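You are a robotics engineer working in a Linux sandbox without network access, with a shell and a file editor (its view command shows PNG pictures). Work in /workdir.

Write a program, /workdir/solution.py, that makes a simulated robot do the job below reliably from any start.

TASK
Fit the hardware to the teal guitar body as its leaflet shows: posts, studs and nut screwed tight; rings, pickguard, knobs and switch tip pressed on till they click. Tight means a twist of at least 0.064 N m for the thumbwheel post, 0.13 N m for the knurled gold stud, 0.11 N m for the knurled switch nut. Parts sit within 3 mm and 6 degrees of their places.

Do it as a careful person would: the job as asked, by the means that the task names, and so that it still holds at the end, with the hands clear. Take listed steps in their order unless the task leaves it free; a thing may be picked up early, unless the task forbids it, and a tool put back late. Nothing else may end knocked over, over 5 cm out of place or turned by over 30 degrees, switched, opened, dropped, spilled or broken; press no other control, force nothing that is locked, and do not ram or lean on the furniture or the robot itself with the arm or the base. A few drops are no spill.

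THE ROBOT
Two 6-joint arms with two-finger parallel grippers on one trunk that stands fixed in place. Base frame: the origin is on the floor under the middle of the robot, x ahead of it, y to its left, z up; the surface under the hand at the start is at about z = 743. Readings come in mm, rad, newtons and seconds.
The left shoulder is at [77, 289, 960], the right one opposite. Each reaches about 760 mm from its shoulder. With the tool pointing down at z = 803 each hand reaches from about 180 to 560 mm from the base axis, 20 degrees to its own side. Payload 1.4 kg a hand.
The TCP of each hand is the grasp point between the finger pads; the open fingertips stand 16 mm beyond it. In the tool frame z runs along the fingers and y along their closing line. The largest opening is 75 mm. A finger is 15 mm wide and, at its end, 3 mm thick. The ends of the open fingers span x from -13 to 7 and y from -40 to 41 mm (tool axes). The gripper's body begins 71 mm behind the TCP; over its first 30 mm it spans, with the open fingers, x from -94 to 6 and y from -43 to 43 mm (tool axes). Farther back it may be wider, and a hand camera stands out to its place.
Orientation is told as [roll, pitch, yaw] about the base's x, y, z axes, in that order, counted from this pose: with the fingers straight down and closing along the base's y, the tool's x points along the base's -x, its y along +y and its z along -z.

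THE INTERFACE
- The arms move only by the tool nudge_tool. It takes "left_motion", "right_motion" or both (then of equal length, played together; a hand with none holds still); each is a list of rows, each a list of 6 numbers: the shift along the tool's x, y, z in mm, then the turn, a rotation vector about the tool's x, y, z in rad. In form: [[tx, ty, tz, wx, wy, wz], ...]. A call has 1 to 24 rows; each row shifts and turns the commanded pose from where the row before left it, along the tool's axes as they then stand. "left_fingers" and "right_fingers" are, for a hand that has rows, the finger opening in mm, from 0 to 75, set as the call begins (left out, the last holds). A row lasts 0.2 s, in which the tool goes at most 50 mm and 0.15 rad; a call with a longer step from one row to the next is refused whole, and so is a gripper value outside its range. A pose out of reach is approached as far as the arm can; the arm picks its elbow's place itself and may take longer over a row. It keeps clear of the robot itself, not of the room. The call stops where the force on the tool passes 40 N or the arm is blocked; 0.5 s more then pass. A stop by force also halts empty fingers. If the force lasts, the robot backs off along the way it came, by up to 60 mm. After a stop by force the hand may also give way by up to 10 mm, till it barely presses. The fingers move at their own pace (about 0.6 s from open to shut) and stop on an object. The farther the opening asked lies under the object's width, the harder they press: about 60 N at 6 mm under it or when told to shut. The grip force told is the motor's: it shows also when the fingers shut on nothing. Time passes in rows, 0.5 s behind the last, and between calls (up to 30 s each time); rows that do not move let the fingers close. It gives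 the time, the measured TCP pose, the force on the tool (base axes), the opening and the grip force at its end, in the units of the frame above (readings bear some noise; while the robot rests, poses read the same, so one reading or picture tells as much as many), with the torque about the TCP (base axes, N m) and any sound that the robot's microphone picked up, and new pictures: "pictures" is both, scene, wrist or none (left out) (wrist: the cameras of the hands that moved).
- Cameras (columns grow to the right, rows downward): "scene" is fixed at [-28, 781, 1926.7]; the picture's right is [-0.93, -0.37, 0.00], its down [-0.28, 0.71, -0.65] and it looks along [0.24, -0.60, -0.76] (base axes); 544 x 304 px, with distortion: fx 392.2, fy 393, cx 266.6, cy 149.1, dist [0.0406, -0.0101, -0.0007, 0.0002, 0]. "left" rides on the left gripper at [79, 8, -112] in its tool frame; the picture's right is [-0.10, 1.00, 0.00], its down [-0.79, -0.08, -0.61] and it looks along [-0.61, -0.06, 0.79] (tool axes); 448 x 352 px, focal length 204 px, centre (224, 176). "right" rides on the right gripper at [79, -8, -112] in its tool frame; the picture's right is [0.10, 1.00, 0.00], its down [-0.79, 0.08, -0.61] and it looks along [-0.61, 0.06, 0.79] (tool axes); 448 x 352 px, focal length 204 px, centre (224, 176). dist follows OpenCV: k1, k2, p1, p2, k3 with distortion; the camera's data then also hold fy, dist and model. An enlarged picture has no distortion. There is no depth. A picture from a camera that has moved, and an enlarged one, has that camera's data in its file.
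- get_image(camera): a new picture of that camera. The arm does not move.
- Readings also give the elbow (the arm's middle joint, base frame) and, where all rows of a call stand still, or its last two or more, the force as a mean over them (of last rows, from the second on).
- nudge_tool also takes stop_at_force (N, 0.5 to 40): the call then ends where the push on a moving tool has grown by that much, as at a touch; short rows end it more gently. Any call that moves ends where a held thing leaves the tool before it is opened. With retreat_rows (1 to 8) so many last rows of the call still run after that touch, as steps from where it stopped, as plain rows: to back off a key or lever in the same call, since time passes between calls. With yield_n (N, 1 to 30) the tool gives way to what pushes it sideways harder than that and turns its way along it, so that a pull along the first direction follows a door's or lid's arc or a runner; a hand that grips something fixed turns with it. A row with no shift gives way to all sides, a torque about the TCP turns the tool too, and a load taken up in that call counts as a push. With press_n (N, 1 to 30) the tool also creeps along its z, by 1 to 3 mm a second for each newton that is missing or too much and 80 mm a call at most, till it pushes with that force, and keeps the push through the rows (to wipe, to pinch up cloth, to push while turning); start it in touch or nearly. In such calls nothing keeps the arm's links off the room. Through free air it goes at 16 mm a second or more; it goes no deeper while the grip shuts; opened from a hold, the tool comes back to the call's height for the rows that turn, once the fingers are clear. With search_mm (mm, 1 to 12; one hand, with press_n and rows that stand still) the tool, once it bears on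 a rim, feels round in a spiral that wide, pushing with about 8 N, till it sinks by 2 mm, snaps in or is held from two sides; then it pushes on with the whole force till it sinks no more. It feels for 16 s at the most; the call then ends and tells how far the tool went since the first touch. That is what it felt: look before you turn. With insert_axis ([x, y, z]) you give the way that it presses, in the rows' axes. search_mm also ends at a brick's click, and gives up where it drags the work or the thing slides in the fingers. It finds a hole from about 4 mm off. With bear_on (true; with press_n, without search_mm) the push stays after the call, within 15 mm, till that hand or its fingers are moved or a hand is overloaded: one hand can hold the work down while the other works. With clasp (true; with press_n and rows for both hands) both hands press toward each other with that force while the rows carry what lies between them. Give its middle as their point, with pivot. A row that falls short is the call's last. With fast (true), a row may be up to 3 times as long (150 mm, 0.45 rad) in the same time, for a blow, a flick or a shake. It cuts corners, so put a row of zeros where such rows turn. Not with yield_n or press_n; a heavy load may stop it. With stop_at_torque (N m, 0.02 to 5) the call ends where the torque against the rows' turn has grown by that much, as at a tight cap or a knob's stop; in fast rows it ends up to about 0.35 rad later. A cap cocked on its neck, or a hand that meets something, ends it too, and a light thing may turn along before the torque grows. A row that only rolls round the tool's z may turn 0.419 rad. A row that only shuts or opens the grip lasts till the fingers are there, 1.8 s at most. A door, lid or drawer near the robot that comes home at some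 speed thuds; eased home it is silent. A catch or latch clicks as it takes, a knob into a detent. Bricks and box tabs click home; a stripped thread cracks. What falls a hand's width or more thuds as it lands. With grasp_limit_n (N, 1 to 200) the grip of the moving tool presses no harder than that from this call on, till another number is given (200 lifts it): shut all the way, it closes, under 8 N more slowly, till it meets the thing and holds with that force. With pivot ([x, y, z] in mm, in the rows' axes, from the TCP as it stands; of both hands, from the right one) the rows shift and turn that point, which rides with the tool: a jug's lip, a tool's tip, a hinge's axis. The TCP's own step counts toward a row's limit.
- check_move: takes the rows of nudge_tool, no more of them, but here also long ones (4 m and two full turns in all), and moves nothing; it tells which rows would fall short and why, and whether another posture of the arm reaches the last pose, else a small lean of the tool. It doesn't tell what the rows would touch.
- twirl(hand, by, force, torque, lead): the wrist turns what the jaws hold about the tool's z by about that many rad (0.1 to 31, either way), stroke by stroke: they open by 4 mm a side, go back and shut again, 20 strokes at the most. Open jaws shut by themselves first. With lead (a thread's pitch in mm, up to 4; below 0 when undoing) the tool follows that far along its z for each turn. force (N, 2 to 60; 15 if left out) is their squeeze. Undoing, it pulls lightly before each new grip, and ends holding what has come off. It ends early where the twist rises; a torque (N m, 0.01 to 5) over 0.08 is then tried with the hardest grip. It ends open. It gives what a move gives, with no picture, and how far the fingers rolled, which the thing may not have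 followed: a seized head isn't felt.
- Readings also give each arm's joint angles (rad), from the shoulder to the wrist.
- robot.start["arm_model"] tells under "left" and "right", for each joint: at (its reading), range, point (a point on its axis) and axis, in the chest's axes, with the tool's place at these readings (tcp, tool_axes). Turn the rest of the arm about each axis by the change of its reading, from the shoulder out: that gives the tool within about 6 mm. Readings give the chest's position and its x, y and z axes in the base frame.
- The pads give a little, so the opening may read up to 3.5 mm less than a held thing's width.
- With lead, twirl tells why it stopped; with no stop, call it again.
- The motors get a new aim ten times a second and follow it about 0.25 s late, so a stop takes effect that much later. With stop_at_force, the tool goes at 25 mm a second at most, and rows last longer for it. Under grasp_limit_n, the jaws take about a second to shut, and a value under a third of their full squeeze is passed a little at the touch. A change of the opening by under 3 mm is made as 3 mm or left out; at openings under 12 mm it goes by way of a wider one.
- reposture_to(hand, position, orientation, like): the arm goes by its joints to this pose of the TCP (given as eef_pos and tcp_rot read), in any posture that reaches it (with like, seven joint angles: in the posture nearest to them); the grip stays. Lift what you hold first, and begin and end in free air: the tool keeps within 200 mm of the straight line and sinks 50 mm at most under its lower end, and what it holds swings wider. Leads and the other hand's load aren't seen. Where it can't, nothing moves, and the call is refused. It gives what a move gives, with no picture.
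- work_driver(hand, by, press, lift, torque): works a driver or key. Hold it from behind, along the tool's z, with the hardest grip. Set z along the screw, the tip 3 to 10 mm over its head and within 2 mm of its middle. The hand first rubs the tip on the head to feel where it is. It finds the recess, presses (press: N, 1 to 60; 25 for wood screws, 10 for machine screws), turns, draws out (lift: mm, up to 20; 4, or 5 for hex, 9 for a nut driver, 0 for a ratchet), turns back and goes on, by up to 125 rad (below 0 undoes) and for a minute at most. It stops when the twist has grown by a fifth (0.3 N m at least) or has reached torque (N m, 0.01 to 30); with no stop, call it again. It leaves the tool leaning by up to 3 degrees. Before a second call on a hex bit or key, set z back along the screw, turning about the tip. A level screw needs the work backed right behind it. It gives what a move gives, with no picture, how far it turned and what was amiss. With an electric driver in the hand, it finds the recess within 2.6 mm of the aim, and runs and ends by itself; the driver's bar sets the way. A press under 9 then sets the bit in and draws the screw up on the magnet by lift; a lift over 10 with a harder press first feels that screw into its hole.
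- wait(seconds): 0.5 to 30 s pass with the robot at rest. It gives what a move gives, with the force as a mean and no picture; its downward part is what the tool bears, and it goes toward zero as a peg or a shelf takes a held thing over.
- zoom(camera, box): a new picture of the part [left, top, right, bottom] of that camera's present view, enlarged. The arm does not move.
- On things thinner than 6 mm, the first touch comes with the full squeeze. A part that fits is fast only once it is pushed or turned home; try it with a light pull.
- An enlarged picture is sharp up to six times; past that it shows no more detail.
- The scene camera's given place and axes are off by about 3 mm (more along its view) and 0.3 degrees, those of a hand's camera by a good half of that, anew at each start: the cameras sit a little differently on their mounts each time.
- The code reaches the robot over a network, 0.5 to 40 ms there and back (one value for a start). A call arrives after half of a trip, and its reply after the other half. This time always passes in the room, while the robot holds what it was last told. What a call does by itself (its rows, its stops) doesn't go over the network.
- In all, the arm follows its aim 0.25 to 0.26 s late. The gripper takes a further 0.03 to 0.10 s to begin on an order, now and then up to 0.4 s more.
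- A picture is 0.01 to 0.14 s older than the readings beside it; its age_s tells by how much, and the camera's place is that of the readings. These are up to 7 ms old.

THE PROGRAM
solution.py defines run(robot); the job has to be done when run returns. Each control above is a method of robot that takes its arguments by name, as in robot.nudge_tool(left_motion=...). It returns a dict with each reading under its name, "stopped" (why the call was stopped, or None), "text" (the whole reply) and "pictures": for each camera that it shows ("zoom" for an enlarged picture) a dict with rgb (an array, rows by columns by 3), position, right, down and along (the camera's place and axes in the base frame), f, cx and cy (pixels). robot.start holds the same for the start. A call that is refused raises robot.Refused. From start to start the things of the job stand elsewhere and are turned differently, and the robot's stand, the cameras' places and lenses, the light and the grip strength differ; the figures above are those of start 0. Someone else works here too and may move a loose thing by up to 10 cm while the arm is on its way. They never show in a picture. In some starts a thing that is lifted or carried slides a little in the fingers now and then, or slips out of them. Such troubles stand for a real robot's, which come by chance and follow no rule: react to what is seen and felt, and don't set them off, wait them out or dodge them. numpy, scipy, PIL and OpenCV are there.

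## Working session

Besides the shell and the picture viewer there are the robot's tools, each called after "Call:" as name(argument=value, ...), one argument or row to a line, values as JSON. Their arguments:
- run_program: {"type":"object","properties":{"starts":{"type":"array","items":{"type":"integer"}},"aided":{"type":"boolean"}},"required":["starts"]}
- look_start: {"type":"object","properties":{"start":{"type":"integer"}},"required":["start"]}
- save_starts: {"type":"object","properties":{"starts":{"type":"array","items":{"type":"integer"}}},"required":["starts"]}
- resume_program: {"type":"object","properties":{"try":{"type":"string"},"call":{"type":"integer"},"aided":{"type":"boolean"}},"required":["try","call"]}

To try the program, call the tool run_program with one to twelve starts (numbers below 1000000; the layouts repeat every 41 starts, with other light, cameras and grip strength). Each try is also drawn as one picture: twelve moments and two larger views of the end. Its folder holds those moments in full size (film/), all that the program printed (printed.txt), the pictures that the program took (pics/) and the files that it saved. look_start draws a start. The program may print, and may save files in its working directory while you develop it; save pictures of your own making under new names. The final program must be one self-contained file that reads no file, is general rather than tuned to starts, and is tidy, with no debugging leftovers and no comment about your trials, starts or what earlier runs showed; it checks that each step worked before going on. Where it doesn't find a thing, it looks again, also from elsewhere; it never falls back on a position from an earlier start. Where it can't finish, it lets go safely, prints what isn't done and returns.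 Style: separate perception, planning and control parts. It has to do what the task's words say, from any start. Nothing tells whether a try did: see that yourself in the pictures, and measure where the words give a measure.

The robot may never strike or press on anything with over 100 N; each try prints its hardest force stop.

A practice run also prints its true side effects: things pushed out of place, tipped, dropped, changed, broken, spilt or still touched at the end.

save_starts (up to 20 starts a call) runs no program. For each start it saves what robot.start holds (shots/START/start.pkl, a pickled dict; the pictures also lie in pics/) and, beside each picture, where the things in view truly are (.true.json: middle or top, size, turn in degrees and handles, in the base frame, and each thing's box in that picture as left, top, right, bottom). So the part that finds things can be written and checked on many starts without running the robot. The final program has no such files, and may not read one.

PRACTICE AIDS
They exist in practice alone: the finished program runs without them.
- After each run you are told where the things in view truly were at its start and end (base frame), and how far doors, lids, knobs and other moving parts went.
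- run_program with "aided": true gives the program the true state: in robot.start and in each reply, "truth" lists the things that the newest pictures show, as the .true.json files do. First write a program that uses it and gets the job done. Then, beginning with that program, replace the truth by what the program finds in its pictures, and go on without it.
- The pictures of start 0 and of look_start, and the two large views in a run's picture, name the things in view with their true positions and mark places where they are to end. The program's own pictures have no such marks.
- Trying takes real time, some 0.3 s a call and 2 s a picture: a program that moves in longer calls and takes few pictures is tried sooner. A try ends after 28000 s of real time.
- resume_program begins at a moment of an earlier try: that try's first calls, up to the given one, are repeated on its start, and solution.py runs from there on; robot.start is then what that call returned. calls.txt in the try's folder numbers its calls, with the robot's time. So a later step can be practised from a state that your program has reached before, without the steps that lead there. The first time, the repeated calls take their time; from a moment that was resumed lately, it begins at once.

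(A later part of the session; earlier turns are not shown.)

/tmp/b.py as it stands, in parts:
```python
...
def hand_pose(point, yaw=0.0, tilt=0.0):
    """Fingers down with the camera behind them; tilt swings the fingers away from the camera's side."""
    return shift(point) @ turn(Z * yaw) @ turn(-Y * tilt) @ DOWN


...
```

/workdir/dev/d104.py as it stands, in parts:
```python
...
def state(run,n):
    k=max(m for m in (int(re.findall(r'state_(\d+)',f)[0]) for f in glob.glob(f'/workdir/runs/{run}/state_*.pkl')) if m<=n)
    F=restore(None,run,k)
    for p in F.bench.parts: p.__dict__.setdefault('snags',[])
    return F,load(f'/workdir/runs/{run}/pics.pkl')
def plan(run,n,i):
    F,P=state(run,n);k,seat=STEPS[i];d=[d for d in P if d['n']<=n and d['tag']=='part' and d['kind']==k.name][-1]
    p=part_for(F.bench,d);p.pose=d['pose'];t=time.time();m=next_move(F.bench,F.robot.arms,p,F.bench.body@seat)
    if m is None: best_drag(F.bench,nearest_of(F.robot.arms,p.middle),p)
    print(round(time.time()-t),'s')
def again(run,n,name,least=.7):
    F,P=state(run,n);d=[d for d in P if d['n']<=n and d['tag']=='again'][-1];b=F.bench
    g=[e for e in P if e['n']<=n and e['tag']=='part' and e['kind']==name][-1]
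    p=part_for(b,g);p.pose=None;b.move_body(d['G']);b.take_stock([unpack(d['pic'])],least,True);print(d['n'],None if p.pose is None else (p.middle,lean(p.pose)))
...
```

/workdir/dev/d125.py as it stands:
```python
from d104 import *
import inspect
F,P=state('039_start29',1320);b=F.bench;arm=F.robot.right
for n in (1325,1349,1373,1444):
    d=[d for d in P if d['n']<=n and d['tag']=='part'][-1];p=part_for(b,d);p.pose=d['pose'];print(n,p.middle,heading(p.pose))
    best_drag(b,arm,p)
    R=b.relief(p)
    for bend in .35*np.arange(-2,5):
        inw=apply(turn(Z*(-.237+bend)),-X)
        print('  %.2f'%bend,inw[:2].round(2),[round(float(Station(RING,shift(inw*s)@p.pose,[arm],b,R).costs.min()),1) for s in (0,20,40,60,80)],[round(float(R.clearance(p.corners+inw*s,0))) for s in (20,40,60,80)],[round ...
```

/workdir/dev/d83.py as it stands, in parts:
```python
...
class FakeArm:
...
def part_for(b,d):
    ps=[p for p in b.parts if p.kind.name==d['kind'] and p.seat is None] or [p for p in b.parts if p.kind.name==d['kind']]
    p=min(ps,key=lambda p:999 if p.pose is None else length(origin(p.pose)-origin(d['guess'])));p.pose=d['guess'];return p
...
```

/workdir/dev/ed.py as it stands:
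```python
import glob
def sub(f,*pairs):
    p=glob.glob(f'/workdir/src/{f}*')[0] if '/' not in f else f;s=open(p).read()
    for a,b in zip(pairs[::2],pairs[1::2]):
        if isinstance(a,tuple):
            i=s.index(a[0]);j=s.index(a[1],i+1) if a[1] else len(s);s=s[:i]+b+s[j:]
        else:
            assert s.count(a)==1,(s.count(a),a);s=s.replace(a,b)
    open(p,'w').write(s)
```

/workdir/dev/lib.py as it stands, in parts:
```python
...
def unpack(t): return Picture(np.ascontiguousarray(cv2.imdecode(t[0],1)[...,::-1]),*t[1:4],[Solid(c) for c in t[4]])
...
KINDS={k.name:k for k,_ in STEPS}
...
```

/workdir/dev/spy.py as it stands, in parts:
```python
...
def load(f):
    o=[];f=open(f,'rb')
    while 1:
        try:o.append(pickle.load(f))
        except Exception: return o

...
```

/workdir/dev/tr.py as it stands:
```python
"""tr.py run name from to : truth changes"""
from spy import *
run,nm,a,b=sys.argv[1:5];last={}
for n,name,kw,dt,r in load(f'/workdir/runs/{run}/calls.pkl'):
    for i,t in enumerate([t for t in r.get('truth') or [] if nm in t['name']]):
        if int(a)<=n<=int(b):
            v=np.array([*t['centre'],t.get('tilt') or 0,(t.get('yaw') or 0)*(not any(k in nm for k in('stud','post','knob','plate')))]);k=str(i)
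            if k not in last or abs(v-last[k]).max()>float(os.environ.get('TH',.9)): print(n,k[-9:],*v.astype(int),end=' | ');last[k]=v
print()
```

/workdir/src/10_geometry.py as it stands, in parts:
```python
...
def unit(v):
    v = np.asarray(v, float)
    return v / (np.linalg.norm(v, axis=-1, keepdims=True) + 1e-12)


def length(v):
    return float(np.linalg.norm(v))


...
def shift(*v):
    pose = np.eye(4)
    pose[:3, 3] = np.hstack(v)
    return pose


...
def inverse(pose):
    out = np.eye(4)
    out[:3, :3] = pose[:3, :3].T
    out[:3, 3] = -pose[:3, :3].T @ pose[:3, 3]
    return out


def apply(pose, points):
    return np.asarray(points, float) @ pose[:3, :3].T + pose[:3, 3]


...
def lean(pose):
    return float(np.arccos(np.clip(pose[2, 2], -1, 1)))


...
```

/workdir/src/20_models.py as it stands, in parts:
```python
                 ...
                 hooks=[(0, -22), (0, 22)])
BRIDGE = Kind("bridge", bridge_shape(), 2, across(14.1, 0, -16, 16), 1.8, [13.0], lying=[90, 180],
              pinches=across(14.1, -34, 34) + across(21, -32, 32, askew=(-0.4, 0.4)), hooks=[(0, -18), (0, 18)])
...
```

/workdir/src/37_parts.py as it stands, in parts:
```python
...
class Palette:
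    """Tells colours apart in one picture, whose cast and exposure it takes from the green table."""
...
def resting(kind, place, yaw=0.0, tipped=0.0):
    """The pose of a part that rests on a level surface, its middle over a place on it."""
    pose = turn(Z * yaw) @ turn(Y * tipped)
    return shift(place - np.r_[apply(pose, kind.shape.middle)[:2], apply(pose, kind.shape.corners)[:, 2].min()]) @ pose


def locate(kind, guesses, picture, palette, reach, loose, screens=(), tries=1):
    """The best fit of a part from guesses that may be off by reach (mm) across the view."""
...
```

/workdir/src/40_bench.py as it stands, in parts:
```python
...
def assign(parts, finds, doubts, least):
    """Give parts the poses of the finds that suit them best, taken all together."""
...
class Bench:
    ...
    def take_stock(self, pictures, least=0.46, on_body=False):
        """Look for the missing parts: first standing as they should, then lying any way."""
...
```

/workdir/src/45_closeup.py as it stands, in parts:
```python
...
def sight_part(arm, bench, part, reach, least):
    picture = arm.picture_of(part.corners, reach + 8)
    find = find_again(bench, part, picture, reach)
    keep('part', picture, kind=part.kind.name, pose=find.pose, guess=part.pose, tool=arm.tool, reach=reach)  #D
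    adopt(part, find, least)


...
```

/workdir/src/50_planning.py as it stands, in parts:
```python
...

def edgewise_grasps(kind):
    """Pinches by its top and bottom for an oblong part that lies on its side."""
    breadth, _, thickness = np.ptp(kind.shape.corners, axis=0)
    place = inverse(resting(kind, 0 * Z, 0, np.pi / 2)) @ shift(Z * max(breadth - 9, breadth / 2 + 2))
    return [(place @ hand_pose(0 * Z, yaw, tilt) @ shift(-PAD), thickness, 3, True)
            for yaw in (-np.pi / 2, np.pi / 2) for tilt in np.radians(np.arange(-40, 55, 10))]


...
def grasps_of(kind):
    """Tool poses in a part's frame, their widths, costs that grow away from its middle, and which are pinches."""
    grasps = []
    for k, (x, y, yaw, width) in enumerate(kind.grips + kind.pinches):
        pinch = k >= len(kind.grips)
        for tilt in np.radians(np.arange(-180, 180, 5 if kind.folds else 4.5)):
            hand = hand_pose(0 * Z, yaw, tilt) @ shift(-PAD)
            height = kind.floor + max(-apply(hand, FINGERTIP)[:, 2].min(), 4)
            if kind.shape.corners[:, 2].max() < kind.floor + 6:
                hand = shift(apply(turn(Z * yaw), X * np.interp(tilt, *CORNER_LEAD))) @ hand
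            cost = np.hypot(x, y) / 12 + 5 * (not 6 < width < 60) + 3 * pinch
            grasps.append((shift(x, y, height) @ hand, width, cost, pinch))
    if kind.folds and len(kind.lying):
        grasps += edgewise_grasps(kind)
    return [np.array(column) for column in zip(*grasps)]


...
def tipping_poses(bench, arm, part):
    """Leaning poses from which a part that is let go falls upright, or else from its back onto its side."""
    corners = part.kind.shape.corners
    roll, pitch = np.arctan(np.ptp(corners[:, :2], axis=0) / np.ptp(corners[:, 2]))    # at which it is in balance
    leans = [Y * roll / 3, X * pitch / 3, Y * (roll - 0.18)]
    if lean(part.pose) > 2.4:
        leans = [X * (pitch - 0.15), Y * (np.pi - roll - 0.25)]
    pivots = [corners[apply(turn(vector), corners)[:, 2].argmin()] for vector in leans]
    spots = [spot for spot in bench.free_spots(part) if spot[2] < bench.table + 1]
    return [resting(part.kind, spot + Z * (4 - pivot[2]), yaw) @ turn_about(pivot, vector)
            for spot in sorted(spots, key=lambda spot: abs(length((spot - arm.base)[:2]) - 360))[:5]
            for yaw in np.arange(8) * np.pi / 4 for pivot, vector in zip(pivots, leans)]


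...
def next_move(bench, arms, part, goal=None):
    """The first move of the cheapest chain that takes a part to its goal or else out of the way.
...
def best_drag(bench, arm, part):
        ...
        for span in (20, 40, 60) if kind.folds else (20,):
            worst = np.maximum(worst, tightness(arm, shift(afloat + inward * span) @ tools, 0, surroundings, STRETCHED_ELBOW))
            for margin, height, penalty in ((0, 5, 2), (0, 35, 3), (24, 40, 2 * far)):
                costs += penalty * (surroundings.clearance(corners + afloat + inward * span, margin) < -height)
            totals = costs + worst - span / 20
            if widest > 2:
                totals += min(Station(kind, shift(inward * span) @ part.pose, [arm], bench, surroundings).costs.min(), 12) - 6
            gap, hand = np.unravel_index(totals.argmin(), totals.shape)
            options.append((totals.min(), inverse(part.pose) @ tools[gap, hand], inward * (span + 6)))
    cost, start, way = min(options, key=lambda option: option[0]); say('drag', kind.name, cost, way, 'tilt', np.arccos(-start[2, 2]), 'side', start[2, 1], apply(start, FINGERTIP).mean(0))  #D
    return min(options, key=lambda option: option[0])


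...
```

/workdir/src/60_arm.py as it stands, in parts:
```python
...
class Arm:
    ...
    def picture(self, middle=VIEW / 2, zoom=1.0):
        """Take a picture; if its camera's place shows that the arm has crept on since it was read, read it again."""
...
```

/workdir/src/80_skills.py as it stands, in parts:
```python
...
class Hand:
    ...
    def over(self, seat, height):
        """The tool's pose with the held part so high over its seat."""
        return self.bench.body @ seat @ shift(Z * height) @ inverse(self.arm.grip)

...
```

View /workdir/v/a.png

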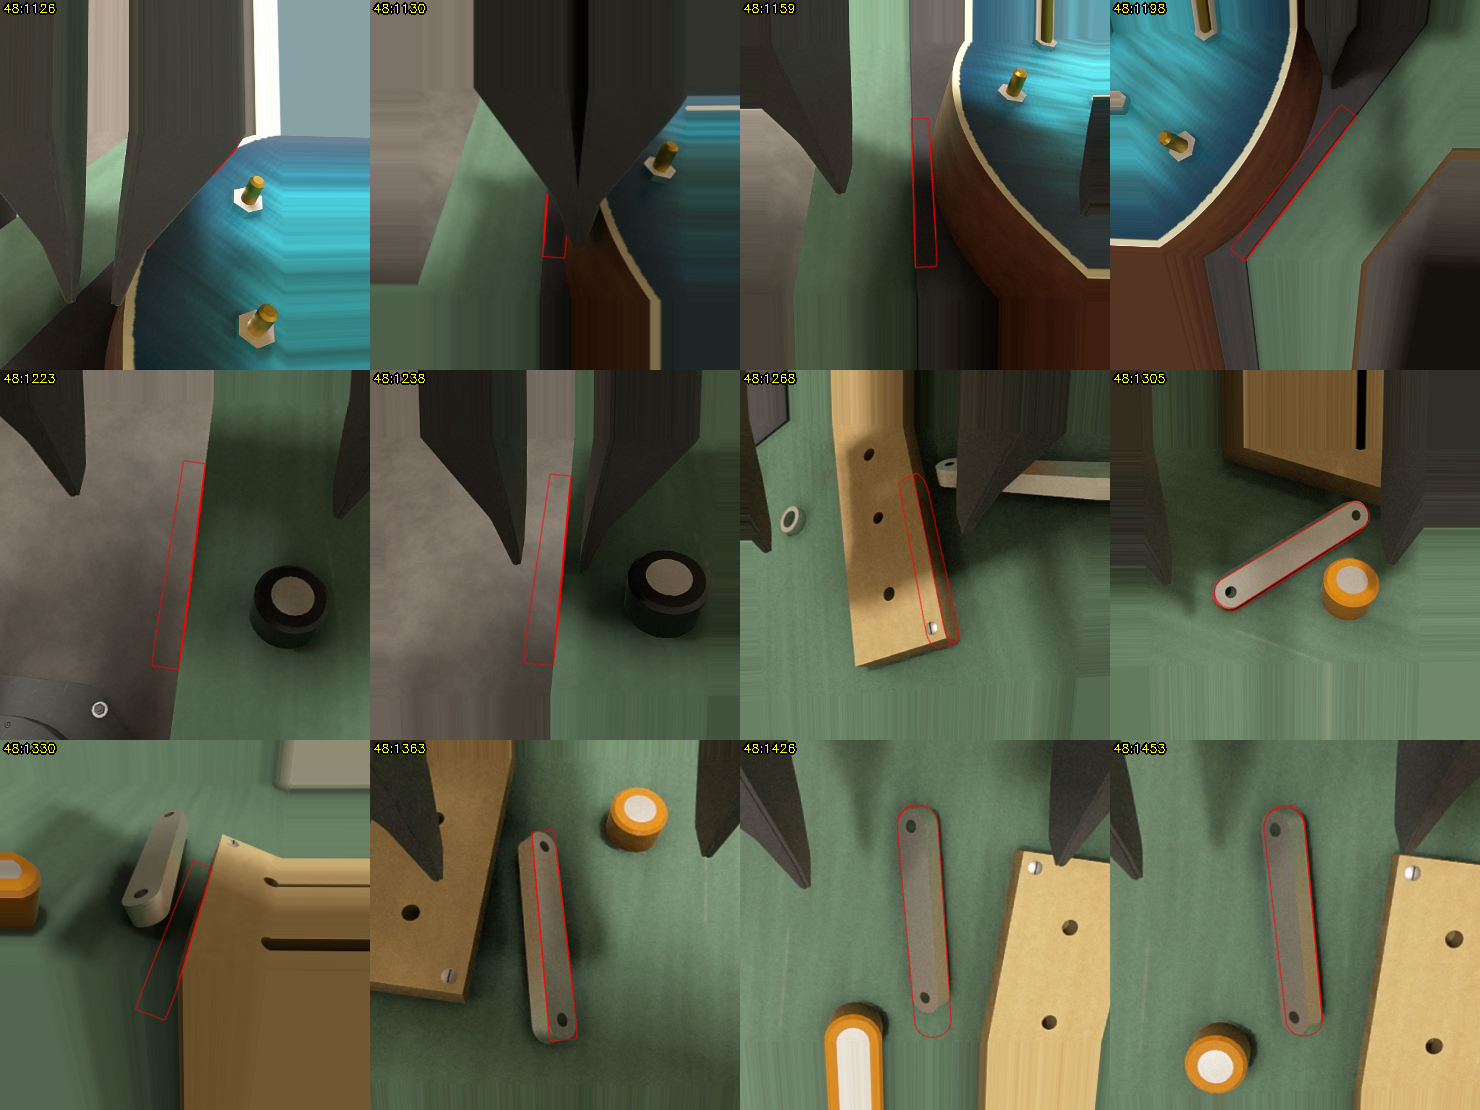

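```bash
cd /workdir/dev; python tr.py 039_start48 bridge 1090 1460 | head -c 1500; echo; python tr.py 039_start54 stud 300 1000 | head -c 2500
```

```text
1090 0 427 316 746 0 32 | 1093 0 427 316 746 1 32 | 1094 0 428 316 760 1 32 | 1096 0 415 175 747 139 -123 | 1097 0 415 175 747 141 -123 | 1311 0 443 203 747 142 -174 | 1313 0 443 203 747 141 -174 | 1342 0 439 203 747 141 -168 | 1344 0 438 203 747 141 -167 | 1374 0 438 203 747 141 -168 | 1376 0 431 203 747 141 -167 | 1402 0 430 203 747 141 -168 | 1403 0 430 203 747 139 -168 | 1404 0 429 203 747 141 -167 | 

300 0 484 366 753 0 0 | 300 1 182 193 753 0 0 | 434 1 184 192 769 0 0 | 436 1 287 168 753 179 0 | 437 1 287 168 753 180 0 | 508 0 484 365 753 0 0 | 509 0 485 365 768 0 0 | 511 0 327 24 813 0 0 | 512 0 327 24 812 0 0 | 515 0 328 25 804 1 0 | 518 0 330 23 804 1 0 | 519 0 329 23 804 0 0 | 522 0 329 24 795 0 0 | 559 1 288 167 753 180 0 | 560 1 289 167 768 180 0 | 562 1 393 458 780 129 0 | 563 1 392 458 778 129 0 | 565 1 394 459 767 129 0 | 566 1 388 456 755 131 0 | 568 1 405 454 753 180 0 | 579 1 404 453 768 180 0 | 581 1 387 462 774 132 0 | 582 1 386 461 773 132 0 | 584 1 385 462 760 132 0 | 585 1 382 462 755 132 0 | 586 1 382 462 755 131 0 | 587 1 368 471 753 180 0 | 609 1 368 472 753 180 0 | 610 1 371 473 771 179 0 | 612 1 351 448 790 142 0 | 613 1 384 462 773 132 0 | 614 1 384 461 772 132 0 | 616 1 384 463 760 132 0 | 617 1 381 463 755 131 0 | 618 1 380 463 755 130 0 | 619 1 369 475 753 180 0 | 645 1 369 474 753 180 0 | 646 1 371 474 768 180 0 | 648 1 393 459 778 130 0 | 649 1 392 458 777 130 0 | 651 1 392 458 766 130 0 | 652 1 387 455 755 132 0 | 654 1 404 457 753 180 0 | 668 1 404 456 768 180 0 | 670 1 385 461 772 132 0 | 673 1 385 461 759 132 0 | 674 1 382 461 755 131 0 | 676 1 370 471 753 180 0 | 711 1 370 471 769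 180 0 | 713 1 393 458 777 130 0 | 716 1 393 459 767 129 0 | 717 1 387 456 755 131 0 | 719 1 402 456 753 180 0 | 730 1 402 457 753 180 0 | 731 1 402 457 769 180 0 | 733 1 388 464 774 132 0 | 734 1 386 463 774 132 0 | 736 1 386 462 762 133 0 | 737 1 382 461 755 131 0 | 739 1 370 472 753 180 0 | 784 1 371 472 753 180 0 | 785 1 371 472 768 180 0 | 787 1 393 459 780 130 0 | 788 1 393 459 779 130 0 | 790 1 394 459 767 129 0 | 791 1 387 455 755 131 0 | 793 1 402 454 753 180 0 | 807 1 403 455 753 180 0 | 808 1 402 455 769 179 0 | 810 1 385 462 771 132 0 | 811 1 384 462 771 132 0 | 813 1 385 462 759 132 0 | 814 1 382 462 755 131 0 | 816 1 371 473 753 180 0 | 842 1 370 473 753 180 0 | 843 1 371 472 768 180 0 | 845 1 393 458 779 130 0 | 846 1 393 458 778 130 0 | 848 1 393 458 766 130 0 | 849 1 388 455 755 132 0 | 851 1 403 456 753 180 0 | 862 1 403 455 753 180 0 | 863 1 402 454 769 180 0 | 865 1 386 463 772 132 0 | 866 1 385 462 772 132 0 | 868 1 385 463 760 132 0 | 869 1 382 462 755 130 0 | 871 1 371 476 753 180 0 | 897 1 369 475 753 179 0 | 898 1 370 474 769 179 0 | 900 1 392 458 780 130 0 | 901 1 391 458 779 130 0 | 903 1 393 459 766 129 0 | 904 1 388 456 755 131 0 | 906 1 405 455 753 180 0 | 924 1 404 454 769 180 0 | 926 1 386 462 773 132 0 | 929 1 
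```

```bash
cd /workdir; awk '/^class Sighting/{f=1} /^def find_body|^def body_guess/{f=0} f' src/30_fitting.py | head -c 9000; grep -n "^def \|^class " src/30_fitting.py src/35_colours.py
```

```text
class Sighting:
    """A fitted pose, the share of its outline that the pictures confirm, and how much of it was in view (mm)."""

    def __init__(self, pose, matches=None, agreement=None):
        self.pose, self.matches, self.agreement = pose, matches, agreement
        self.support = float(np.average(agreement, weights=matches.span)) if matches else 0.0
        self.seen = float(matches.sizes.sum()) if matches else 0.0

    def evidence(self, eye):
        """By how many mm the confirmed outline outweighs the rest, and its length; edges seen as one count once."""
        if not self.matches:
            return -1e3, 2e3
        sights = self.matches.points - eye
        points = unit(sights) * np.linalg.norm(sights, axis=1).mean()
        spans = self.matches.span / np.linalg.norm(self.matches.slopes, axis=1)
        crowding = np.exp(-cdist(points, points, "sqeuclidean")) @ spans / np.sqrt(np.pi)
        spans = spans / np.maximum(crowding, 1)
        return float((self.agreement - 0.5) @ spans), float(spans.sum())


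def edge_candidates(picture, pixels, normals, brighter, reach):
    """Offsets and strengths of the strongest steps in tone along each normal."""
    steps = np.arange(-reach - 2, reach + 3, dtype=float)
    line = pixels[:, None] + steps[None, :, None] * normals[:, None]
    along = (normals @ [[0, 1], [-1, 0]])[:, None]
    left, middle, right = (sample(picture.smooth, line + k * along) for k in (-1.5, 0, 1.5))
    profile = (left + middle + right) / 3
    tones = tones_of(profile)
    slope = np.linalg.norm((profile[:, 2:] - profile[:, :-2]) @ CONTRAST.T * [2.5, 1, 1], axis=2)
    contrast = np.linalg.norm(tones[:, 3:-1] - tones[:, 1:-3], axis=2)
    askew = np.linalg.norm(tones_of(right) - tones_of(left), axis=2)[:, 2:-2] / 1.5
    before, here, after = slope[:, :-2], slope[:, 1:-1], slope[:, 2:]
    strength = np.where((here >= before) & (here > after), np.maximum(contrast - askew, 0), 0)
    strength[brighter[:, None] * (tones[:, 3:-1, 0] - tones[:, 1:-3, 0]) < 0] = 0
    offset = steps[2:-2] + np.clip(0.5 * (before - after) / np.minimum(before - 2 * here + after, -1e-6), -0.5, 0.5)
    best = np.argsort(-strength, axis=1)[:, :4]
    return np.take_along_axis(offset, best, 1), np.take_along_axis(strength, best, 1)


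class Matches:
    """The visible edge points of a shape, each with the picture edges found near it."""

    def __init__(self, shape, pose, pictures, screens, reach):
        parts = []
        for picture in pictures:
            points, tangents, sizes, brighter = shape.outline_from(pose, picture.eye, [*screens, *picture.hand], picture.shows)
            if len(points):
                pixels, normals = picture.across(points, tangents)
                scale = picture.f / picture.depth(points)
                axes = picture.camera[:3, :3]
                slopes = (normals @ axes[:, :2].T - np.outer(((pixels - picture.centre) * normals).sum(1) / picture.f,
                                                             axes[:, 2])) * scale[:, None]
                span = np.linalg.norm(picture.project(points + sizes[:, None] * tangents) - pixels, axis=1)
                candidates = edge_candidates(picture, pixels, normals, brighter, reach)
                parts.append((points, slopes, np.minimum(span, 6), sizes, *candidates))
        self.count = sum(len(p[0]) for p in parts)
        if self.count:
            self.points, self.slopes, self.span, self.sizes, self.offsets, strengths = map(np.concatenate, zip(*parts))
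            self.trust = strengths ** 3 / (strengths ** 3 + 0.035 ** 3)
            self.appeal = self.trust * np.minimum(strengths, 0.3) ** 0.5

    def choose(self, moved, width):
        """For edge points moved so far across (px): the offsets of their likeliest edges, and how well those fit."""
        near = 1 / (1 + ((self.offsets - moved[:, None]) / width) ** 2) ** 2
        pick = np.arange(self.count), np.argmax(self.appeal * np.sqrt(near), axis=1)
        return self.offsets[pick], (self.trust * near)[pick]


def fit(shape, pose, pictures, screens=(), loose=(5.0, 0.1), reaches=(8, 4, 3), anchor=None, pivot=None):
    """Refine a pose on the pictures' edges.

    loose tells how far the pose may be off the anchor (itself, unless given): mm and rad, as one figure
    each or per base axis, or else a 6 x 6 information matrix. Turns are about the pivot.
    """
    anchor = pose if anchor is None else anchor
    pivot = shape.middle if pivot is None else pivot
    prior = loose if len(loose) == 6 else np.diag(np.r_[np.ones(3) * loose[0], np.ones(3) * loose[1]] ** -2)
    for reach in reaches:
        matches = Matches(shape, pose, pictures, screens, reach)
        if matches.count < 8:
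            return Sighting(pose)
        centre = apply(pose, pivot)
        jacobian = np.c_[matches.slopes, np.cross(matches.points - centre, matches.slopes)]
        astray = np.r_[centre - apply(anchor, pivot), rotvec(pose @ inverse(anchor))]
        step = np.zeros(6)
        for width in np.geomspace(reach, max(1.2, reach / 4), 5):
            offsets, weights = matches.choose(jacobian @ step, width)
            weighted = jacobian.T * weights * matches.span / 3 * (1.2 / width) ** 3
            information = weighted @ jacobian + prior
            step = np.linalg.solve(information, weighted @ offsets - prior @ astray)
        pose = shift(step[:3]) @ turn_about(centre, step[3:]) @ pose
    return Sighting(pose, matches, matches.choose(jacobian @ step, 2.2)[1])


class EdgeField:
    """How much edge of each direction a picture has near each place, at a reduced scale."""

    def __init__(self, picture, scale):
        self.picture, self.scale = picture, min(scale, 1.0)
        tones = cv2.resize(picture.tones, None, fx=self.scale, fy=self.scale, interpolation=cv2.INTER_AREA)
        gx, gy = (cv2.Scharr(tones, cv2.CV_32F, *d, scale=1 / 16) for d in ((1, 0), (0, 1)))
        xx, xy, yy = (gx * gx).sum(2), (gx * gy).sum(2), (gy * gy).sum(2)
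        power = xx + yy
        self.cos = (xx - yy) / (power + 0.07 ** 2)
        self.sin = 2 * xy / (power + 0.07 ** 2)

    def slide(self, shape, pose, screens, reach, colours=None):
        """Slide a shape across the view, by up to reach (mm), to where it matches best: (score, pose)."""
        picture, screens = self.picture, [*screens, *self.picture.hand]
        points, tangents, sizes, _ = shape.outline_from(pose, picture.eye, screens, lambda p: picture.shows(p, -60))
        if len(points) < 8:
            return -1.0, pose
        pick = np.searchsorted(np.cumsum(sizes), np.linspace(0, sizes.sum(), 152)[1:-1])
        pixels, normals = picture.across(points[pick], tangents[pick])
        per_mm = self.scale * picture.f / np.median(picture.depth(points))
        span = int(reach * per_mm) + 1
        score = (self.gather(self.cos, pixels, normals[:, 0] ** 2 - normals[:, 1] ** 2, span)
                 + self.gather(self.sin, pixels, 2 * normals[:, 0] * normals[:, 1], span)) / len(pick)
        if colours is not None:
            spots, kinds = shape.patches_from(pose, picture.eye, screens)
            for kind in set(kinds):
                chosen = spots[kinds == kind]
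                score += 0.4 * self.gather(colours[..., kind], picture.project(chosen), np.ones(len(chosen)), span) / len(spots)
        offsets = (np.arange(-span, span + 1) / span) ** 2
        score -= 0.03 * (offsets[:, None] + offsets[None])
        row, column = np.unravel_index(np.argmax(score), score.shape)
        return float(score[row, column]), shift(picture.camera[:3, :2] @ [column - span, row - span] / per_mm) @ pose

    def gather(self, image, pixels, weights, span):
        pad = 2 * span + 1
        padded = np.pad(image, pad)
        corner = np.clip(np.floor(pixels * self.scale).astype(int) + pad - span, 0, np.array(padded.shape[::-1]) - pad)
        windows = np.lib.stride_tricks.sliding_window_view(padded, (pad, pad))
        return np.tensordot(weights.astype(np.float32), windows[corner[:, 1], corner[:, 0]], 1)
src/30_fitting.py:8:def tones_of(rgb):
src/30_fitting.py:13:def sample(image, pixels):
src/30_fitting.py:20:class Picture:
src/30_fitting.py:101:def pieced_together(whole, tiles):
src/30_fitting.py:116:class Sighting:
src/30_fitting.py:136:def edge_candidates(picture, pixels, normals, brighter, reach):
src/30_fitting.py:155:class Matches:
src/30_fitting.py:184:def fit(shape, pose, pictures, screens=(), loose=(5.0, 0.1), reaches=(8, 4, 3), anchor=None, pivot=None):
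src/30_fitting.py:210:class EdgeField:
src/35_colours.py:5:def chroma(rgb):
src/35_colours.py:11:def match_body(pose, picture, reach):
src/35_colours.py:21:def find_body(picture):
src/35_colours.py:36:def find_rack(body, pictures, screens):
src/35_colours.py:49:def fit_arms(views):
src/35_colours.py:79:def fit_mount(picture, mount, opening):
```

```bash
cd /workdir/runs; for f in 03[3-9]_start*/notes.txt; do awk -v f=${f%/notes.txt} '/=====/{k=$5" "$6} /TROUBLE.*(left the tool|slipped out)/{printf "%s:%s; ", f, k}' $f; done | sed 's/_start/:/g' | head -c 3000; echo; ls -d 03[3-9]_start* | cut -c1-3 | uniq -c; grep -c DROP 03[0-9]_start*/notes.txt | grep -v ":0" | tr '\n' ' '; cat ../dev/d110.py | head -30
```

```text
033:4:cream humbucker; 033:5:tailpiece ; 035:14:silver humbucker; 035:17:cream humbucker; 035:19:amber knob; 035:2:black humbucker; 035:3:pickup ring; 036:0:silver humbucker; 036:1:black humbucker; 037:21:black humbucker; 037:25:cream humbucker; 037:26:cream humbucker; 039:30:cream humbucker; 039:48:bridge ; 039:54:gold stud; 
      8 033
     10 034
     12 035
     12 036
     12 037
     10 038
     12 039
036_start0/notes.txt:3 036_start1/notes.txt:3 036_start10/notes.txt:3 036_start12/notes.txt:3 036_start18/notes.txt:3 036_start4/notes.txt:2 036_start5/notes.txt:3 036_start6/notes.txt:4 036_start7/notes.txt:4 036_start8/notes.txt:3 037_start12/notes.txt:7 037_start5/notes.txt:8 from d108 import *
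import lib
for st in map(int,sys.argv[1:]):
    F,P=first(st);b=F.bench;old=[(p.kind,p.middle,lean(p.pose)) for p in b.parts if p.pose is not None]
    L=[];lib.say=lambda*a:L.append(a);n=Bench(b.body);t=time.time();n.take_stock(P)
    d=[(min([(length(m-p.middle),abs(l-lean(p.pose))) for k,m,l in old if k is p.kind],default=(99,9)),p.kind.name) for p in n.parts if p.pose is not None]
    print(st,round(time.time()-t),'miss',[p.kind.name for p in n.missing],20-len(old),'diff',[(round(a),round(l,1),k) for (a,l),k in d if a>4 or l>.2],'low',[(a[1],round(float(a[2]),2)) for a in sorted(L,key=lambda a:a[2])[:2]],flush=True)
```

```bash
cd /workdir/dev; cat d83.py | head -30; cat d108.py | head; python - <<'E'
from ed import sub
sub('30','''    def evidence(self, eye):
''','''    @property
    def weakest(self):
        """The support of the edges that run in the direction that is least confirmed."""
        if not self.matches:
            return 0.0
        normals = unit(self.matches.slopes)
        weights = self.matches.span * (normals[::3] @ normals.T) ** 6
        ample = weights.sum(1) > 0.04 * self.matches.span.sum()
        return float((weights @ self.agreement / weights.sum(1))[ample].min())

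    def evidence(self, eye):
''')
sub('37','''        self.evidence, outline = sighting.evidence(picture.eye)
''','''        self.evidence, outline = sighting.evidence(picture.eye)
        self.weakest = sighting.weakest  #D
''')
E
cat > d126.py <<'E'
from d104 import *
import lib,collections
lib.say=lambda*a:0
R=collections.defaultdict(list)
for run in ('039_start48','039_start30','039_start42','039_start43','039_start55','039_start60'):
    P=load(f'/workdir/runs/{run}/pics.pkl');C=load(f'/workdir/runs/{run}/calls.pkl')
    for d in P:
        if d['tag']!='part': continue
        k=KINDS[d['kind']];p=unpack(d['pic']);f=locate(k,[d['pose']],p,Palette(p),0,(1.5,.03))
        R[(k.name,run[-2:]=='48' and k is BRIDGE and d['n']>1100)].append((f.support,f.weakest,f.merit,d['n']))
for k,v in R.items():
    v=np.array(v);print(k,len(v),'sup',np.percentile(v[:,0],[0,10,50]).round(2),'weak',np.percentile(v[:,1],[0,10,50]).round(2))
print([(int(n),round(s,2),round(w,2)) for s,w,m,n in R[('bridge',True)]])
E
python d126.py 2>&1 | head -c 4000
```

```text
"""replay kept pictures through the present close-up code"""
from spy import *
import lib,re
class FakeArm:
    def __init__(s,d): s.p=unpack(d['pic']);s.tool=d['tool'];s.empty=False
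    def picture_of(s,*a): return s.p
def records(run):
    ns=sorted(int(re.findall(r'state_(\d+)',f)[0]) for f in glob.glob(f'/workdir/runs/{run}/state_*.pkl'));cur=None
    for d in load(f'/workdir/runs/{run}/pics.pkl'):
        k=max([n for n in ns if n<d['n']],default=None)
        if k is None: continue
        if k!=cur: F=restore(None,run,k);F.bench.remodel();cur=k
        if d['tag']=='body': yield d,F.bench;F.bench.move_body(d['pose'])
        else: yield d,F.bench
def part_for(b,d):
    ps=[p for p in b.parts if p.kind.name==d['kind'] and p.seat is None] or [p for p in b.parts if p.kind.name==d['kind']]
    p=min(ps,key=lambda p:999 if p.pose is None else length(origin(p.pose)-origin(d['guess'])));p.pose=d['guess'];return p
if __name__=='__main__':
  lib.say=lambda*a:0
  for run in sys.argv[2:]:
    out=[]
    for d,b in records(run):
        if d['tag'] in('part','grip'): p=part_for(b,d)
        if sys.argv[1]=='far' and d['tag']=='part' and d['reach']>=18 and b.level_at(origin(d['guess']))==b.table:
            try: sight_part(FakeArm(d),b,p,d['reach'])
            except Trouble: out.append('%d lost'%d['n']);continue
            f=lambda T:apply(T,p.kind.shape.corners)[:,2].min()-b.table
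            if abs(f(p.pose)-f(d['pose']))>1.5 or abs(lean(p.pose)-lean(d['pose']))>.06: out.append('%d %s %.0f,%.1f>%.0f,%.1f'%(d['n'],d['kind'][-4:],f(d['pose']),lean(d['pose']),f(p.pose),lean(p.pose)))
        if sys.argv[1]=='grip' and d['tag']=='grip' and length(six(inverse(d['guess'])@d['pose']))>2.5:
            a=FakeArm(d);a.held=p;a.grip=inverse(a.tool)@d['guess']
from d104 import *; from plot import *
RUNS={int(r.split('start')[1]):r for r in sorted(os.listdir('/workdir/runs')) if r[:3] in('033','034','035') or (r[:3]=='037' and int(r.split('start')[1])>=20)}
def first(st):
    run=RUNS[st];k=min(int(re.findall(r'state_(\d+)',f)[0]) for f in glob.glob(f'/workdir/runs/{run}/state_*.pkl'))
    f=f'/workdir/v/survey{st}.pkl'
    if not os.path.exists(f): pickle.dump([d for d in load(f'/workdir/runs/{run}/pics.pkl') if d['tag']=='survey'][:7],open(f,'wb'))
    F=restore(None,run,k)
    for p in F.bench.parts: p.__dict__.setdefault('snags',[])
    return F,[unpack(d['pic']) for d in pickle.load(open(f,'rb'))]
def rack(L=200,W=64,H=5.5,ribs=(-60.5,-.5,58,82),top=13.5):
('thumbwheel post', False) 60 sup [0.15 0.68 0.8 ] weak [0.05 0.57 0.73]
('tailpiece', False) 26 sup [0.78 0.82 0.85] weak [0.66 0.72 0.78]
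('gold stud', False) 59 sup [0.   0.82 0.88] weak [0.   0.74 0.82]
('bridge', False) 49 sup [0.24 0.76 0.81] weak [0.   0.38 0.53]
('bridge', True) 60 sup [0.33 0.48 0.71] weak [0.   0.   0.19]
('black humbucker', False) 24 sup [0.75 0.8  0.83] weak [0.69 0.7  0.78]
('silver humbucker', False) 26 sup [0.58 0.65 0.87] weak [0.42 0.59 0.81]
('cream humbucker', False) 32 sup [0.6  0.7  0.85] weak [0.51 0.53 0.79]
('pickup ring', False) 95 sup [0.16 0.89 0.97] weak [0.   0.77 0.94]
('pickguard', False) 38 sup [0.98 0.99 0.99] weak [0.95 0.98 0.99]
('black knob', False) 48 sup [0.75 0.79 0.83] weak [0.68 0.7  0.76]
('amber knob', False) 55 sup [0.83 0.85 0.89] weak [0.68 0.77 0.84]
('switch plate', False) 46 sup [0.8  0.85 0.91] weak [0.64 0.76 0.86]
('switch nut', False) 38 sup [0.82 0.86 0.9 ] weak [0.78 0.82 0.86]
('switch tip', False) 198 sup [0.49 0.76 0.83] weak [0.41 0.62 0.73]
[(1108, 0.44, 0.17), (1126, 0.94, 0.36), (1130, 0.84, 0.0), (1141, 0.79, 0.0), (1144, 0.4, 0.0), (1148, 0.54, 0.01), (1156, 0.66, 0.0), (1159, 0.52, 0.01), (1163, 0.72, 0.01), (1193, 0.33, 0.0), (1198, 0.78, 0.0), (1220, 0.55, 0.0), (1223, 0.74, 0.0), (1225, 0.75, 0.0), (1232, 0.75, 0.0), (1238, 0.75, 0.0), (1244, 0.75, 0.0), (1254, 0.55, 0.01), (1268, 0.62, 0.27), (1272, 0.77, 0.25), (1276, 0.78, 0.81), (1305, 0.95, 0.77), (1309, 0.56, 0.39), (1330, 0.52, 0.05), (1336, 0.66, 0.14), (1340, 0.81, 0.0), (1360, 0.83, 0.45), (1363, 0.85, 0.44), (1365, 0.79, 0.4), (1369, 0.79, 0.07), (1372, 0.8, 0.07), (1375, 0.8, 0.29), (1388, 0.66, 0.57), (1391, 0.81, 0.2), (1394, 0.84, 0.49), (1396, 0.77, 0.45), (1399, 0.81, 0.4), (1401, 0.8, 0.37), (1407, 0.78, 0.34), (1419, 0.75, 0.69), (1422, 0.62, 0.26), (1426, 0.76, 0.18), (1430, 0.63, 0.12), (1432, 0.51, 0.19), (1434, 0.48, 0.18), (1437, 0.34, 0.13), (1449,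 0.71, 0.65), (1453, 0.69, 0.21), (1457, 0.7, 0.19), (1460, 0.62, 0.26), (1462, 0.6, 0.36), (1464, 0.58, 0.35), (1466, 0.57, 0.35), (1469, 0.39, 0.18), (1481, 0.71, 0.63), (1484, 0.65, 0.38), (1488, 0.69, 0.18), (1492, 0.61, 0.11), (1494, 0.38, 0.13), (1506, 0.71, 0.63)]
```

```bash
cd /workdir/dev; python - <<'E'
from ed import sub
sub('30','weights = self.matches.span * (normals[::3] @ normals.T) ** 6','weights = self.matches.span * np.square(np.square(np.square(normals[::5] @ normals.T)))')
sub('37','''        self.weakest = sighting.weakest  #D
        self.form = min(self.support, 0.55 + self.evidence / outline) * min(0.5 + share / 1.6, 1)
''','''        self.weakest = sighting.weakest  #D
        self.form = min(self.support, 0.55 + self.evidence / outline, 0.3 + 1.3 * sighting.weakest) * min(0.5 + share / 1.6, 1)
''')
sub('20','1.8, [13.0], lying=[90, 180],','1.8, [13.0], lying=[90, 141],')
sub('50',('def edgewise_grasps','@cache'),'''def edgewise_grasps(kind, tipped):
    """Pinches by its edges for an oblong part that lies tipped over."""
    pose = resting(kind, 0 * Z, 0, tipped)
    (left, _, _), (right, _, top) = (limit(apply(pose, kind.shape.corners), 0) for limit in (np.min, np.max))
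    place = inverse(pose) @ shift((left + right) / 2, 0, max(top - 9, top / 2 + 2))
    return [(place @ hand_pose(0 * Z, yaw, tilt) @ shift(-PAD), right - left, 3, True)
            for yaw in (-np.pi / 2, np.pi / 2) for tilt in np.radians(np.arange(-40, 55, 10))]


''','''    if kind.folds and len(kind.lying):
        grasps += edgewise_grasps(kind)
''','''    for tipped in kind.lying[kind.lying < 3] if kind.folds else ():
        grasps += edgewise_grasps(kind, tipped)
''','''    if lean(part.pose) > 2.4:
        leans = [X * (pitch - 0.15), Y * (np.pi - roll - 0.25)]''','''    if lean(part.pose) > 2.25:
        leans = [X * (pitch - 0.15), Y * (np.pi / 2 + 0.3)]''',
'''            options.append((totals.min(), inverse(part.pose) @ tools[gap, hand], inward * (span + 6)))
''','''            options.append((totals.min(), inverse(part.pose) @ tools[gap, hand], inward * (span + 6)))
            if os.environ.get('DBG'): print('%.2f %d: %.1f gap %d tilt %.2f roll %d worst %.1f' % (bend, span, totals.min(), gap, np.arccos(-hands[hand, 2, 2]), hand % 5, worst[gap, hand]))  #D
''')
E
sed -i 's/^    R=b.relief(p)/    continue/' d125.py; DBG=1 python d125.py 2>&1 | head -70 | cut -c1-100
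```

```text
1325 [ 773.19 -457.45  746.3 ] 0.6322423730837622
-0.70 20: 5.5 gap 8 tilt 0.96 roll 3 worst 1.1
-0.70 40: 9.4 gap 8 tilt 0.96 roll 3 worst 4.0
-0.70 60: 19.2 gap 0 tilt 0.78 roll 4 worst 1.7
-0.35 20: 3.3 gap 7 tilt 0.96 roll 3 worst 1.1
-0.35 40: 5.2 gap 7 tilt 0.96 roll 3 worst 4.0
-0.35 60: 8.8 gap 0 tilt 0.78 roll 4 worst 1.0
0.00 20: 6.4 gap 8 tilt 0.96 roll 3 worst 1.1
0.00 40: 5.4 gap 8 tilt 0.96 roll 3 worst 1.1
0.00 60: 6.1 gap 0 tilt 0.78 roll 4 worst 1.0
0.35 20: 8.5 gap 0 tilt 0.90 roll 4 worst 1.0
0.35 40: 7.8 gap 0 tilt 0.78 roll 4 worst 1.0
0.35 60: 6.8 gap 0 tilt 0.78 roll 4 worst 1.0
0.70 20: 9.2 gap 0 tilt 0.90 roll 4 worst 1.0
0.70 40: 8.3 gap 0 tilt 0.96 roll 3 worst 1.0
0.70 60: 7.6 gap 0 tilt 0.78 roll 4 worst 1.0
drag pickup ring 3.3 [-22.44  13.13   0.  ] tilt 0.95 side 0.59 [ 7.16 23.47  5.41]
1349 [ 763.96 -443.98  746.03] 0.6276108390720813
-0.70 20: 5.3 gap 8 tilt 0.78 roll 4 worst 1.1
-0.70 40: 6.3 gap 8 tilt 0.78 roll 4 worst 1.1
-0.70 60: 18.7 gap 9 tilt 0.78 roll 4 worst 4.0
-0.35 20: 4.4 gap 8 tilt 0.90 roll 4 worst 1.0
-0.35 40: 8.6 gap 8 tilt 0.84 roll 4 worst 4.0
-0.35 60: 11.4 gap 0 tilt 0.78 roll 4 worst 1.0
0.00 20: 6.7 gap 0 tilt 0.78 roll 4 worst 1.0
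0.00 40: 5.7 gap 0 tilt 0.78 roll 4 worst 1.0
0.00 60: 6.7 gap 0 tilt 0.78 roll 4 worst 1.0
0.35 20: 7.4 gap 0 tilt 0.78 roll 4 worst 1.0
0.35 40: 6.4 gap 0 tilt 0.78 roll 4 worst 1.0
0.35 60: 5.4 gap 0 tilt 0.78 roll 4 worst 1.0
0.70 20: 8.1 gap 0 tilt 0.78 roll 4 worst 1.0
0.70 40: 7.1 gap 0 tilt 0.78 roll 4 worst 1.0
0.70 60: 6.1 gap 0 tilt 0.78 roll 4 worst 1.0
drag pickup ring 4.35 [-22.66  12.75   0.  ] tilt 0.89 side 0.78 [ 8.77 20.93  2.63]
1373 [ 747.89 -420.27  746.51] 0.6442176422105121
-0.70 20: 8.3 gap 8 tilt 0.72 roll 4 worst 1.0
-0.70 40: 15.3 gap 9 tilt 0.72 roll 4 worst 1.7
-0.70 60: 29.3 gap 14 tilt 0.78 roll 4 worst 7.7
-0.35 20: 9.1 gap 8 tilt 0.78 roll 4 worst 1.0
-0.35 40: 15.5 gap 8 tilt 0.72 roll 4 worst 1.0
-0.35 60: 19.2 gap 8 tilt 0.72 roll 4 worst 1.7
0.00 20: 8.6 gap 0 tilt 0.66 roll 4 worst 0.0
0.00 40: 9.6 gap 0 tilt 0.66 roll 4 worst 0.0
0.00 60: 10.6 gap 0 tilt 0.66 roll 4 worst 0.0
0.35 20: 9.3 gap 0 tilt 0.66 roll 4 worst 0.0
0.35 40: 10.3 gap 0 tilt 0.66 roll 4 worst 0.0
0.35 60: 9.3 gap 0 tilt 0.66 roll 4 worst 0.0
0.70 20: 10.0 gap 0 tilt 0.66 roll 4 worst 0.0
0.70 40: 9.0 gap 0 tilt 0.66 roll 4 worst 0.0
0.70 60: 8.0 gap 0 tilt 0.66 roll 4 worst 0.0
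drag pickup ring 7.97 [-55.64 -35.49   0.  ] tilt 0.65 side 0.61 [ 0.   39.95  8.97]
1444 [ 727.15 -410.51  746.13] 0.43701696183218397
-0.70 20: 9.7 gap 13 tilt 0.72 roll 4 worst 1.0
-0.70 40: 24.6 gap 14 tilt 0.66 roll 4 worst 4.7
-0.70 60: inf gap 0 tilt 0.30 roll 0 worst inf
-0.35 20: 12.9 gap 8 tilt 0.66 roll 4 worst 1.7
-0.35 40: inf gap 0 tilt 0.30 roll 0 worst inf
-0.35 60: inf gap 0 tilt 0.30 roll 0 worst inf
0.00 20: 15.9 gap 0 tilt 0.72 roll 4 worst 1.7
0.00 40: 18.9 gap 0 tilt 0.72 roll 4 worst 1.7
0.00 60: 19.9 gap 0 tilt 0.72 roll 4 worst 1.7
0.35 20: 10.9 gap 0 tilt 0.72 roll 4 worst 1.0
0.35 40: 11.9 gap 0 tilt 0.72 roll 4 worst 1.0
0.35 60: 10.9 gap 0 tilt 0.72 roll 4 worst 1.0
0.70 20: 11.6 gap 0 tilt 0.72 roll 4 worst 1.0
0.70 40: 12.6 gap 0 tilt 0.72 roll 4 worst 1.0
0.70 60: 11.6 gap 0 tilt 0.72 roll 4 worst 1.0
drag pickup ring 9.66 [-17.86  18.9    0.  ] tilt 0.71 side 0.65 [11.31  5.84  2.45]
```

```bash
cd /workdir/dev; python - <<'E'
from ed import sub
sub('50','''        behind = np.arange(0, 42, 3)
        tools = np.array([hands] + [shift(-inward * gap - Z''','''        back, behind = unit(part.middle - hook) if kind is RING else -inward, np.arange(0, 42, 3)
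        tools = np.array([hands] + [shift(back * gap - Z''',
'from behind or else pressing on its top.','from behind (a ring: from within) or on its top.')
sub('40','''def assign(parts, finds, doubts, least):
    """Give parts the poses of the finds that suit them best, taken all together."""
    def merit(find):
        return find.merit - 0.08 * sum(kind is find.kind and length(place - find.middle) < 15 for kind, place in doubts)
''','''def assign(parts, finds, doubts, least, near):
    """Give parts the poses of the finds that suit them best, taken all together; they may be expected near a place."""
    def merit(find):
        astray = 0 if near is None else np.interp(length(find.middle - near), (110, 260), (0, 0.12))
        return find.merit - astray - 0.08 * sum(kind is find.kind and length(place - find.middle) < 15 for kind, place in doubts)
''','def take_stock(self, pictures, least=0.46, on_body=False):','def take_stock(self, pictures, least=0.46, on_body=False, near=None):',
'self.doubts, enough)','self.doubts, enough, near)')
sub('70','bench.take_stock(pictures, least, on_body=True)','bench.take_stock(pictures, least, on_body=True, near=place)')
E
python d125.py 2>&1 | cut -c1-100; cat > d127.py <<'E'
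from d104 import *
for n in (1119,1190,1216,1265,1302,1324,1355): again('039_start48',n,'bridge',.6)
F,P=state('039_start48',1100);b=F.bench
for d in P:
    if d['tag']=='part' and d['kind']=='bridge' and 1300<d['n']<1470 and d['reach']>10:
        p=part_for(b,d);s=lib.say;lib.say=lambda*a:0
        try: sight_part(FakeArm(d),b,p,18,.45);print(d['n'],p.middle,round(lean(p.pose),2))
        except Trouble as e: print(d['n'],e)
        lib.say=s
        if d['n'] in(1305,1363,1419): m=next_move(b,F.robot.arms,p,b.body@STEPS[5][1])
plan('039_start54',555,4)
E
python d127.py 2>&1 | cut -c1-220 | head -60
```

```text
1325 [ 773.19 -457.45  746.3 ] 0.6322423730837622
drag pickup ring 0.9 [-45.26   8.22   0.  ] tilt 0.95 side 0.59 [ 0.   18.99  5.56]
1349 [ 763.96 -443.98  746.03] 0.6276108390720813
drag pickup ring 1.12 [-25.66   4.21   0.  ] tilt 0.95 side 0.59 [-0.   18.99  5.46]
1373 [ 747.89 -420.27  746.51] 0.6442176422105121
drag pickup ring 1.28 [-55.64 -35.49   0.  ] tilt 0.71 side 0.65 [-0.   19.01  2.98]
1444 [ 727.15 -410.51  746.13] 0.43701696183218397
drag pickup ring 2.06 [-25.28  -6.09   0.  ] tilt 0.59 side 0.56 [-0.01 16.01  2.71]
  assigned bridge 0.98 [400.93 179.99 747.37] 2.46
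1119 (array([400.93, 179.99, 747.37]), 2.4625736656862447)
  assigned bridge 0.63 [456.23  93.38 748.66] 1.56
1190 (array([456.23,  93.38, 748.66]), 1.5644293999262304)
1216 None
  assigned bridge 0.97 [401.35 178.1  748.29] 2.47
1265 (array([401.35, 178.1 , 748.29]), 2.4704039583723567)
  assigned bridge 0.96 [400.34 182.57 746.55] 2.46
1302 (array([400.34, 182.57, 746.55]), 2.462019042363777)
  assigned bridge 0.98 [427.64 209.7  746.64] 2.47
1324 (array([427.64, 209.7 , 746.64]), 2.4692877078892113)
  assigned bridge 0.98 [423.34 210.61 746.62] 2.47
1355 (array([423.34, 210.61, 746.62]), 2.4708105571952386)
1305 [400.71 179.53 743.62] 2.51
1330 the bridge is not where it was
1336 [458.12 196.17 734.34] 2.26
1360 [420.8  208.82 746.12] 2.47
1363 [422.68 209.64 746.86] 2.47
plan bridge n 103 total inf pick inf put inf left w 14.1 tilt -0.03 -3.14 side 0.62 0.01 lean 2.47 0.01 from [419.21 208.73 751.35] to 0 [ 459.36 -118.55  793.44] mins [1.5 inf]
plan bridge n 80 total 35.68 pick 7.33 put 7.18 left w 16.62 tilt -0.68 1.09 side 0.01 -0.17 lean 2.47 1.29 from [419.21 208.73 751.35] to 16 [368.    58.11 785.99] mins [1.5 inf]
1388 [415.18 209.6  745.29] 2.47
1391 [415.08 208.66 746.55] 2.46
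1394 [413.69 209.32 746.46] 2.47
1419 [413.5  209.47 745.68] 2.47
plan bridge n 103 total inf pick inf put inf left w 14.1 tilt -0.02 -3.14 side 0.62 0.01 lean 2.47 0.01 from [410.03 208.61 750.18] to 0 [ 459.36 -118.55  793.44] mins [1.5  9.22]
plan bridge n 80 total 35.78 pick 1.5 put 10.79 left w 16.62 tilt -0.01 0.0 side -0.01 0.56 lean 2.47 1.87 from [410.03 208.61 750.18] to 1 [432.54 312.   753.05] mins [1.5  9.22]
1422 [413.01 210.51 745.28] 2.47
1426 [411.97 209.95 743.73] 2.46
1430 [413.01 210.34 744.73] 2.48
1449 [413.14 209.35 744.92] 2.47
1453 [410.9  209.78 744.03] 2.47
1457 [413.27 209.75 744.56] 2.47
1460 [412.93 211.11 745.6 ] 2.47
plan gold stud n 734 total 30.63 pick 7.51 put 2.58 left w 19.2 tilt 0.94 -0.63 side -0.01 0.0 lean 3.13 1.57 from [292.75 162.52 763.22] to 405 [343.19 339.19 749.64] mins [0.   0.35]
plan gold stud n 80 total 27.09 pick 1.96 put 1.65 left w 19.2 tilt 0.7 -0.56 side -0.0 0.0 lean 3.13 1.87 from [292.75 162.52 763.22] to 59 [387.4  381.4  760.31] mins [0.   0.35]
22 s
```

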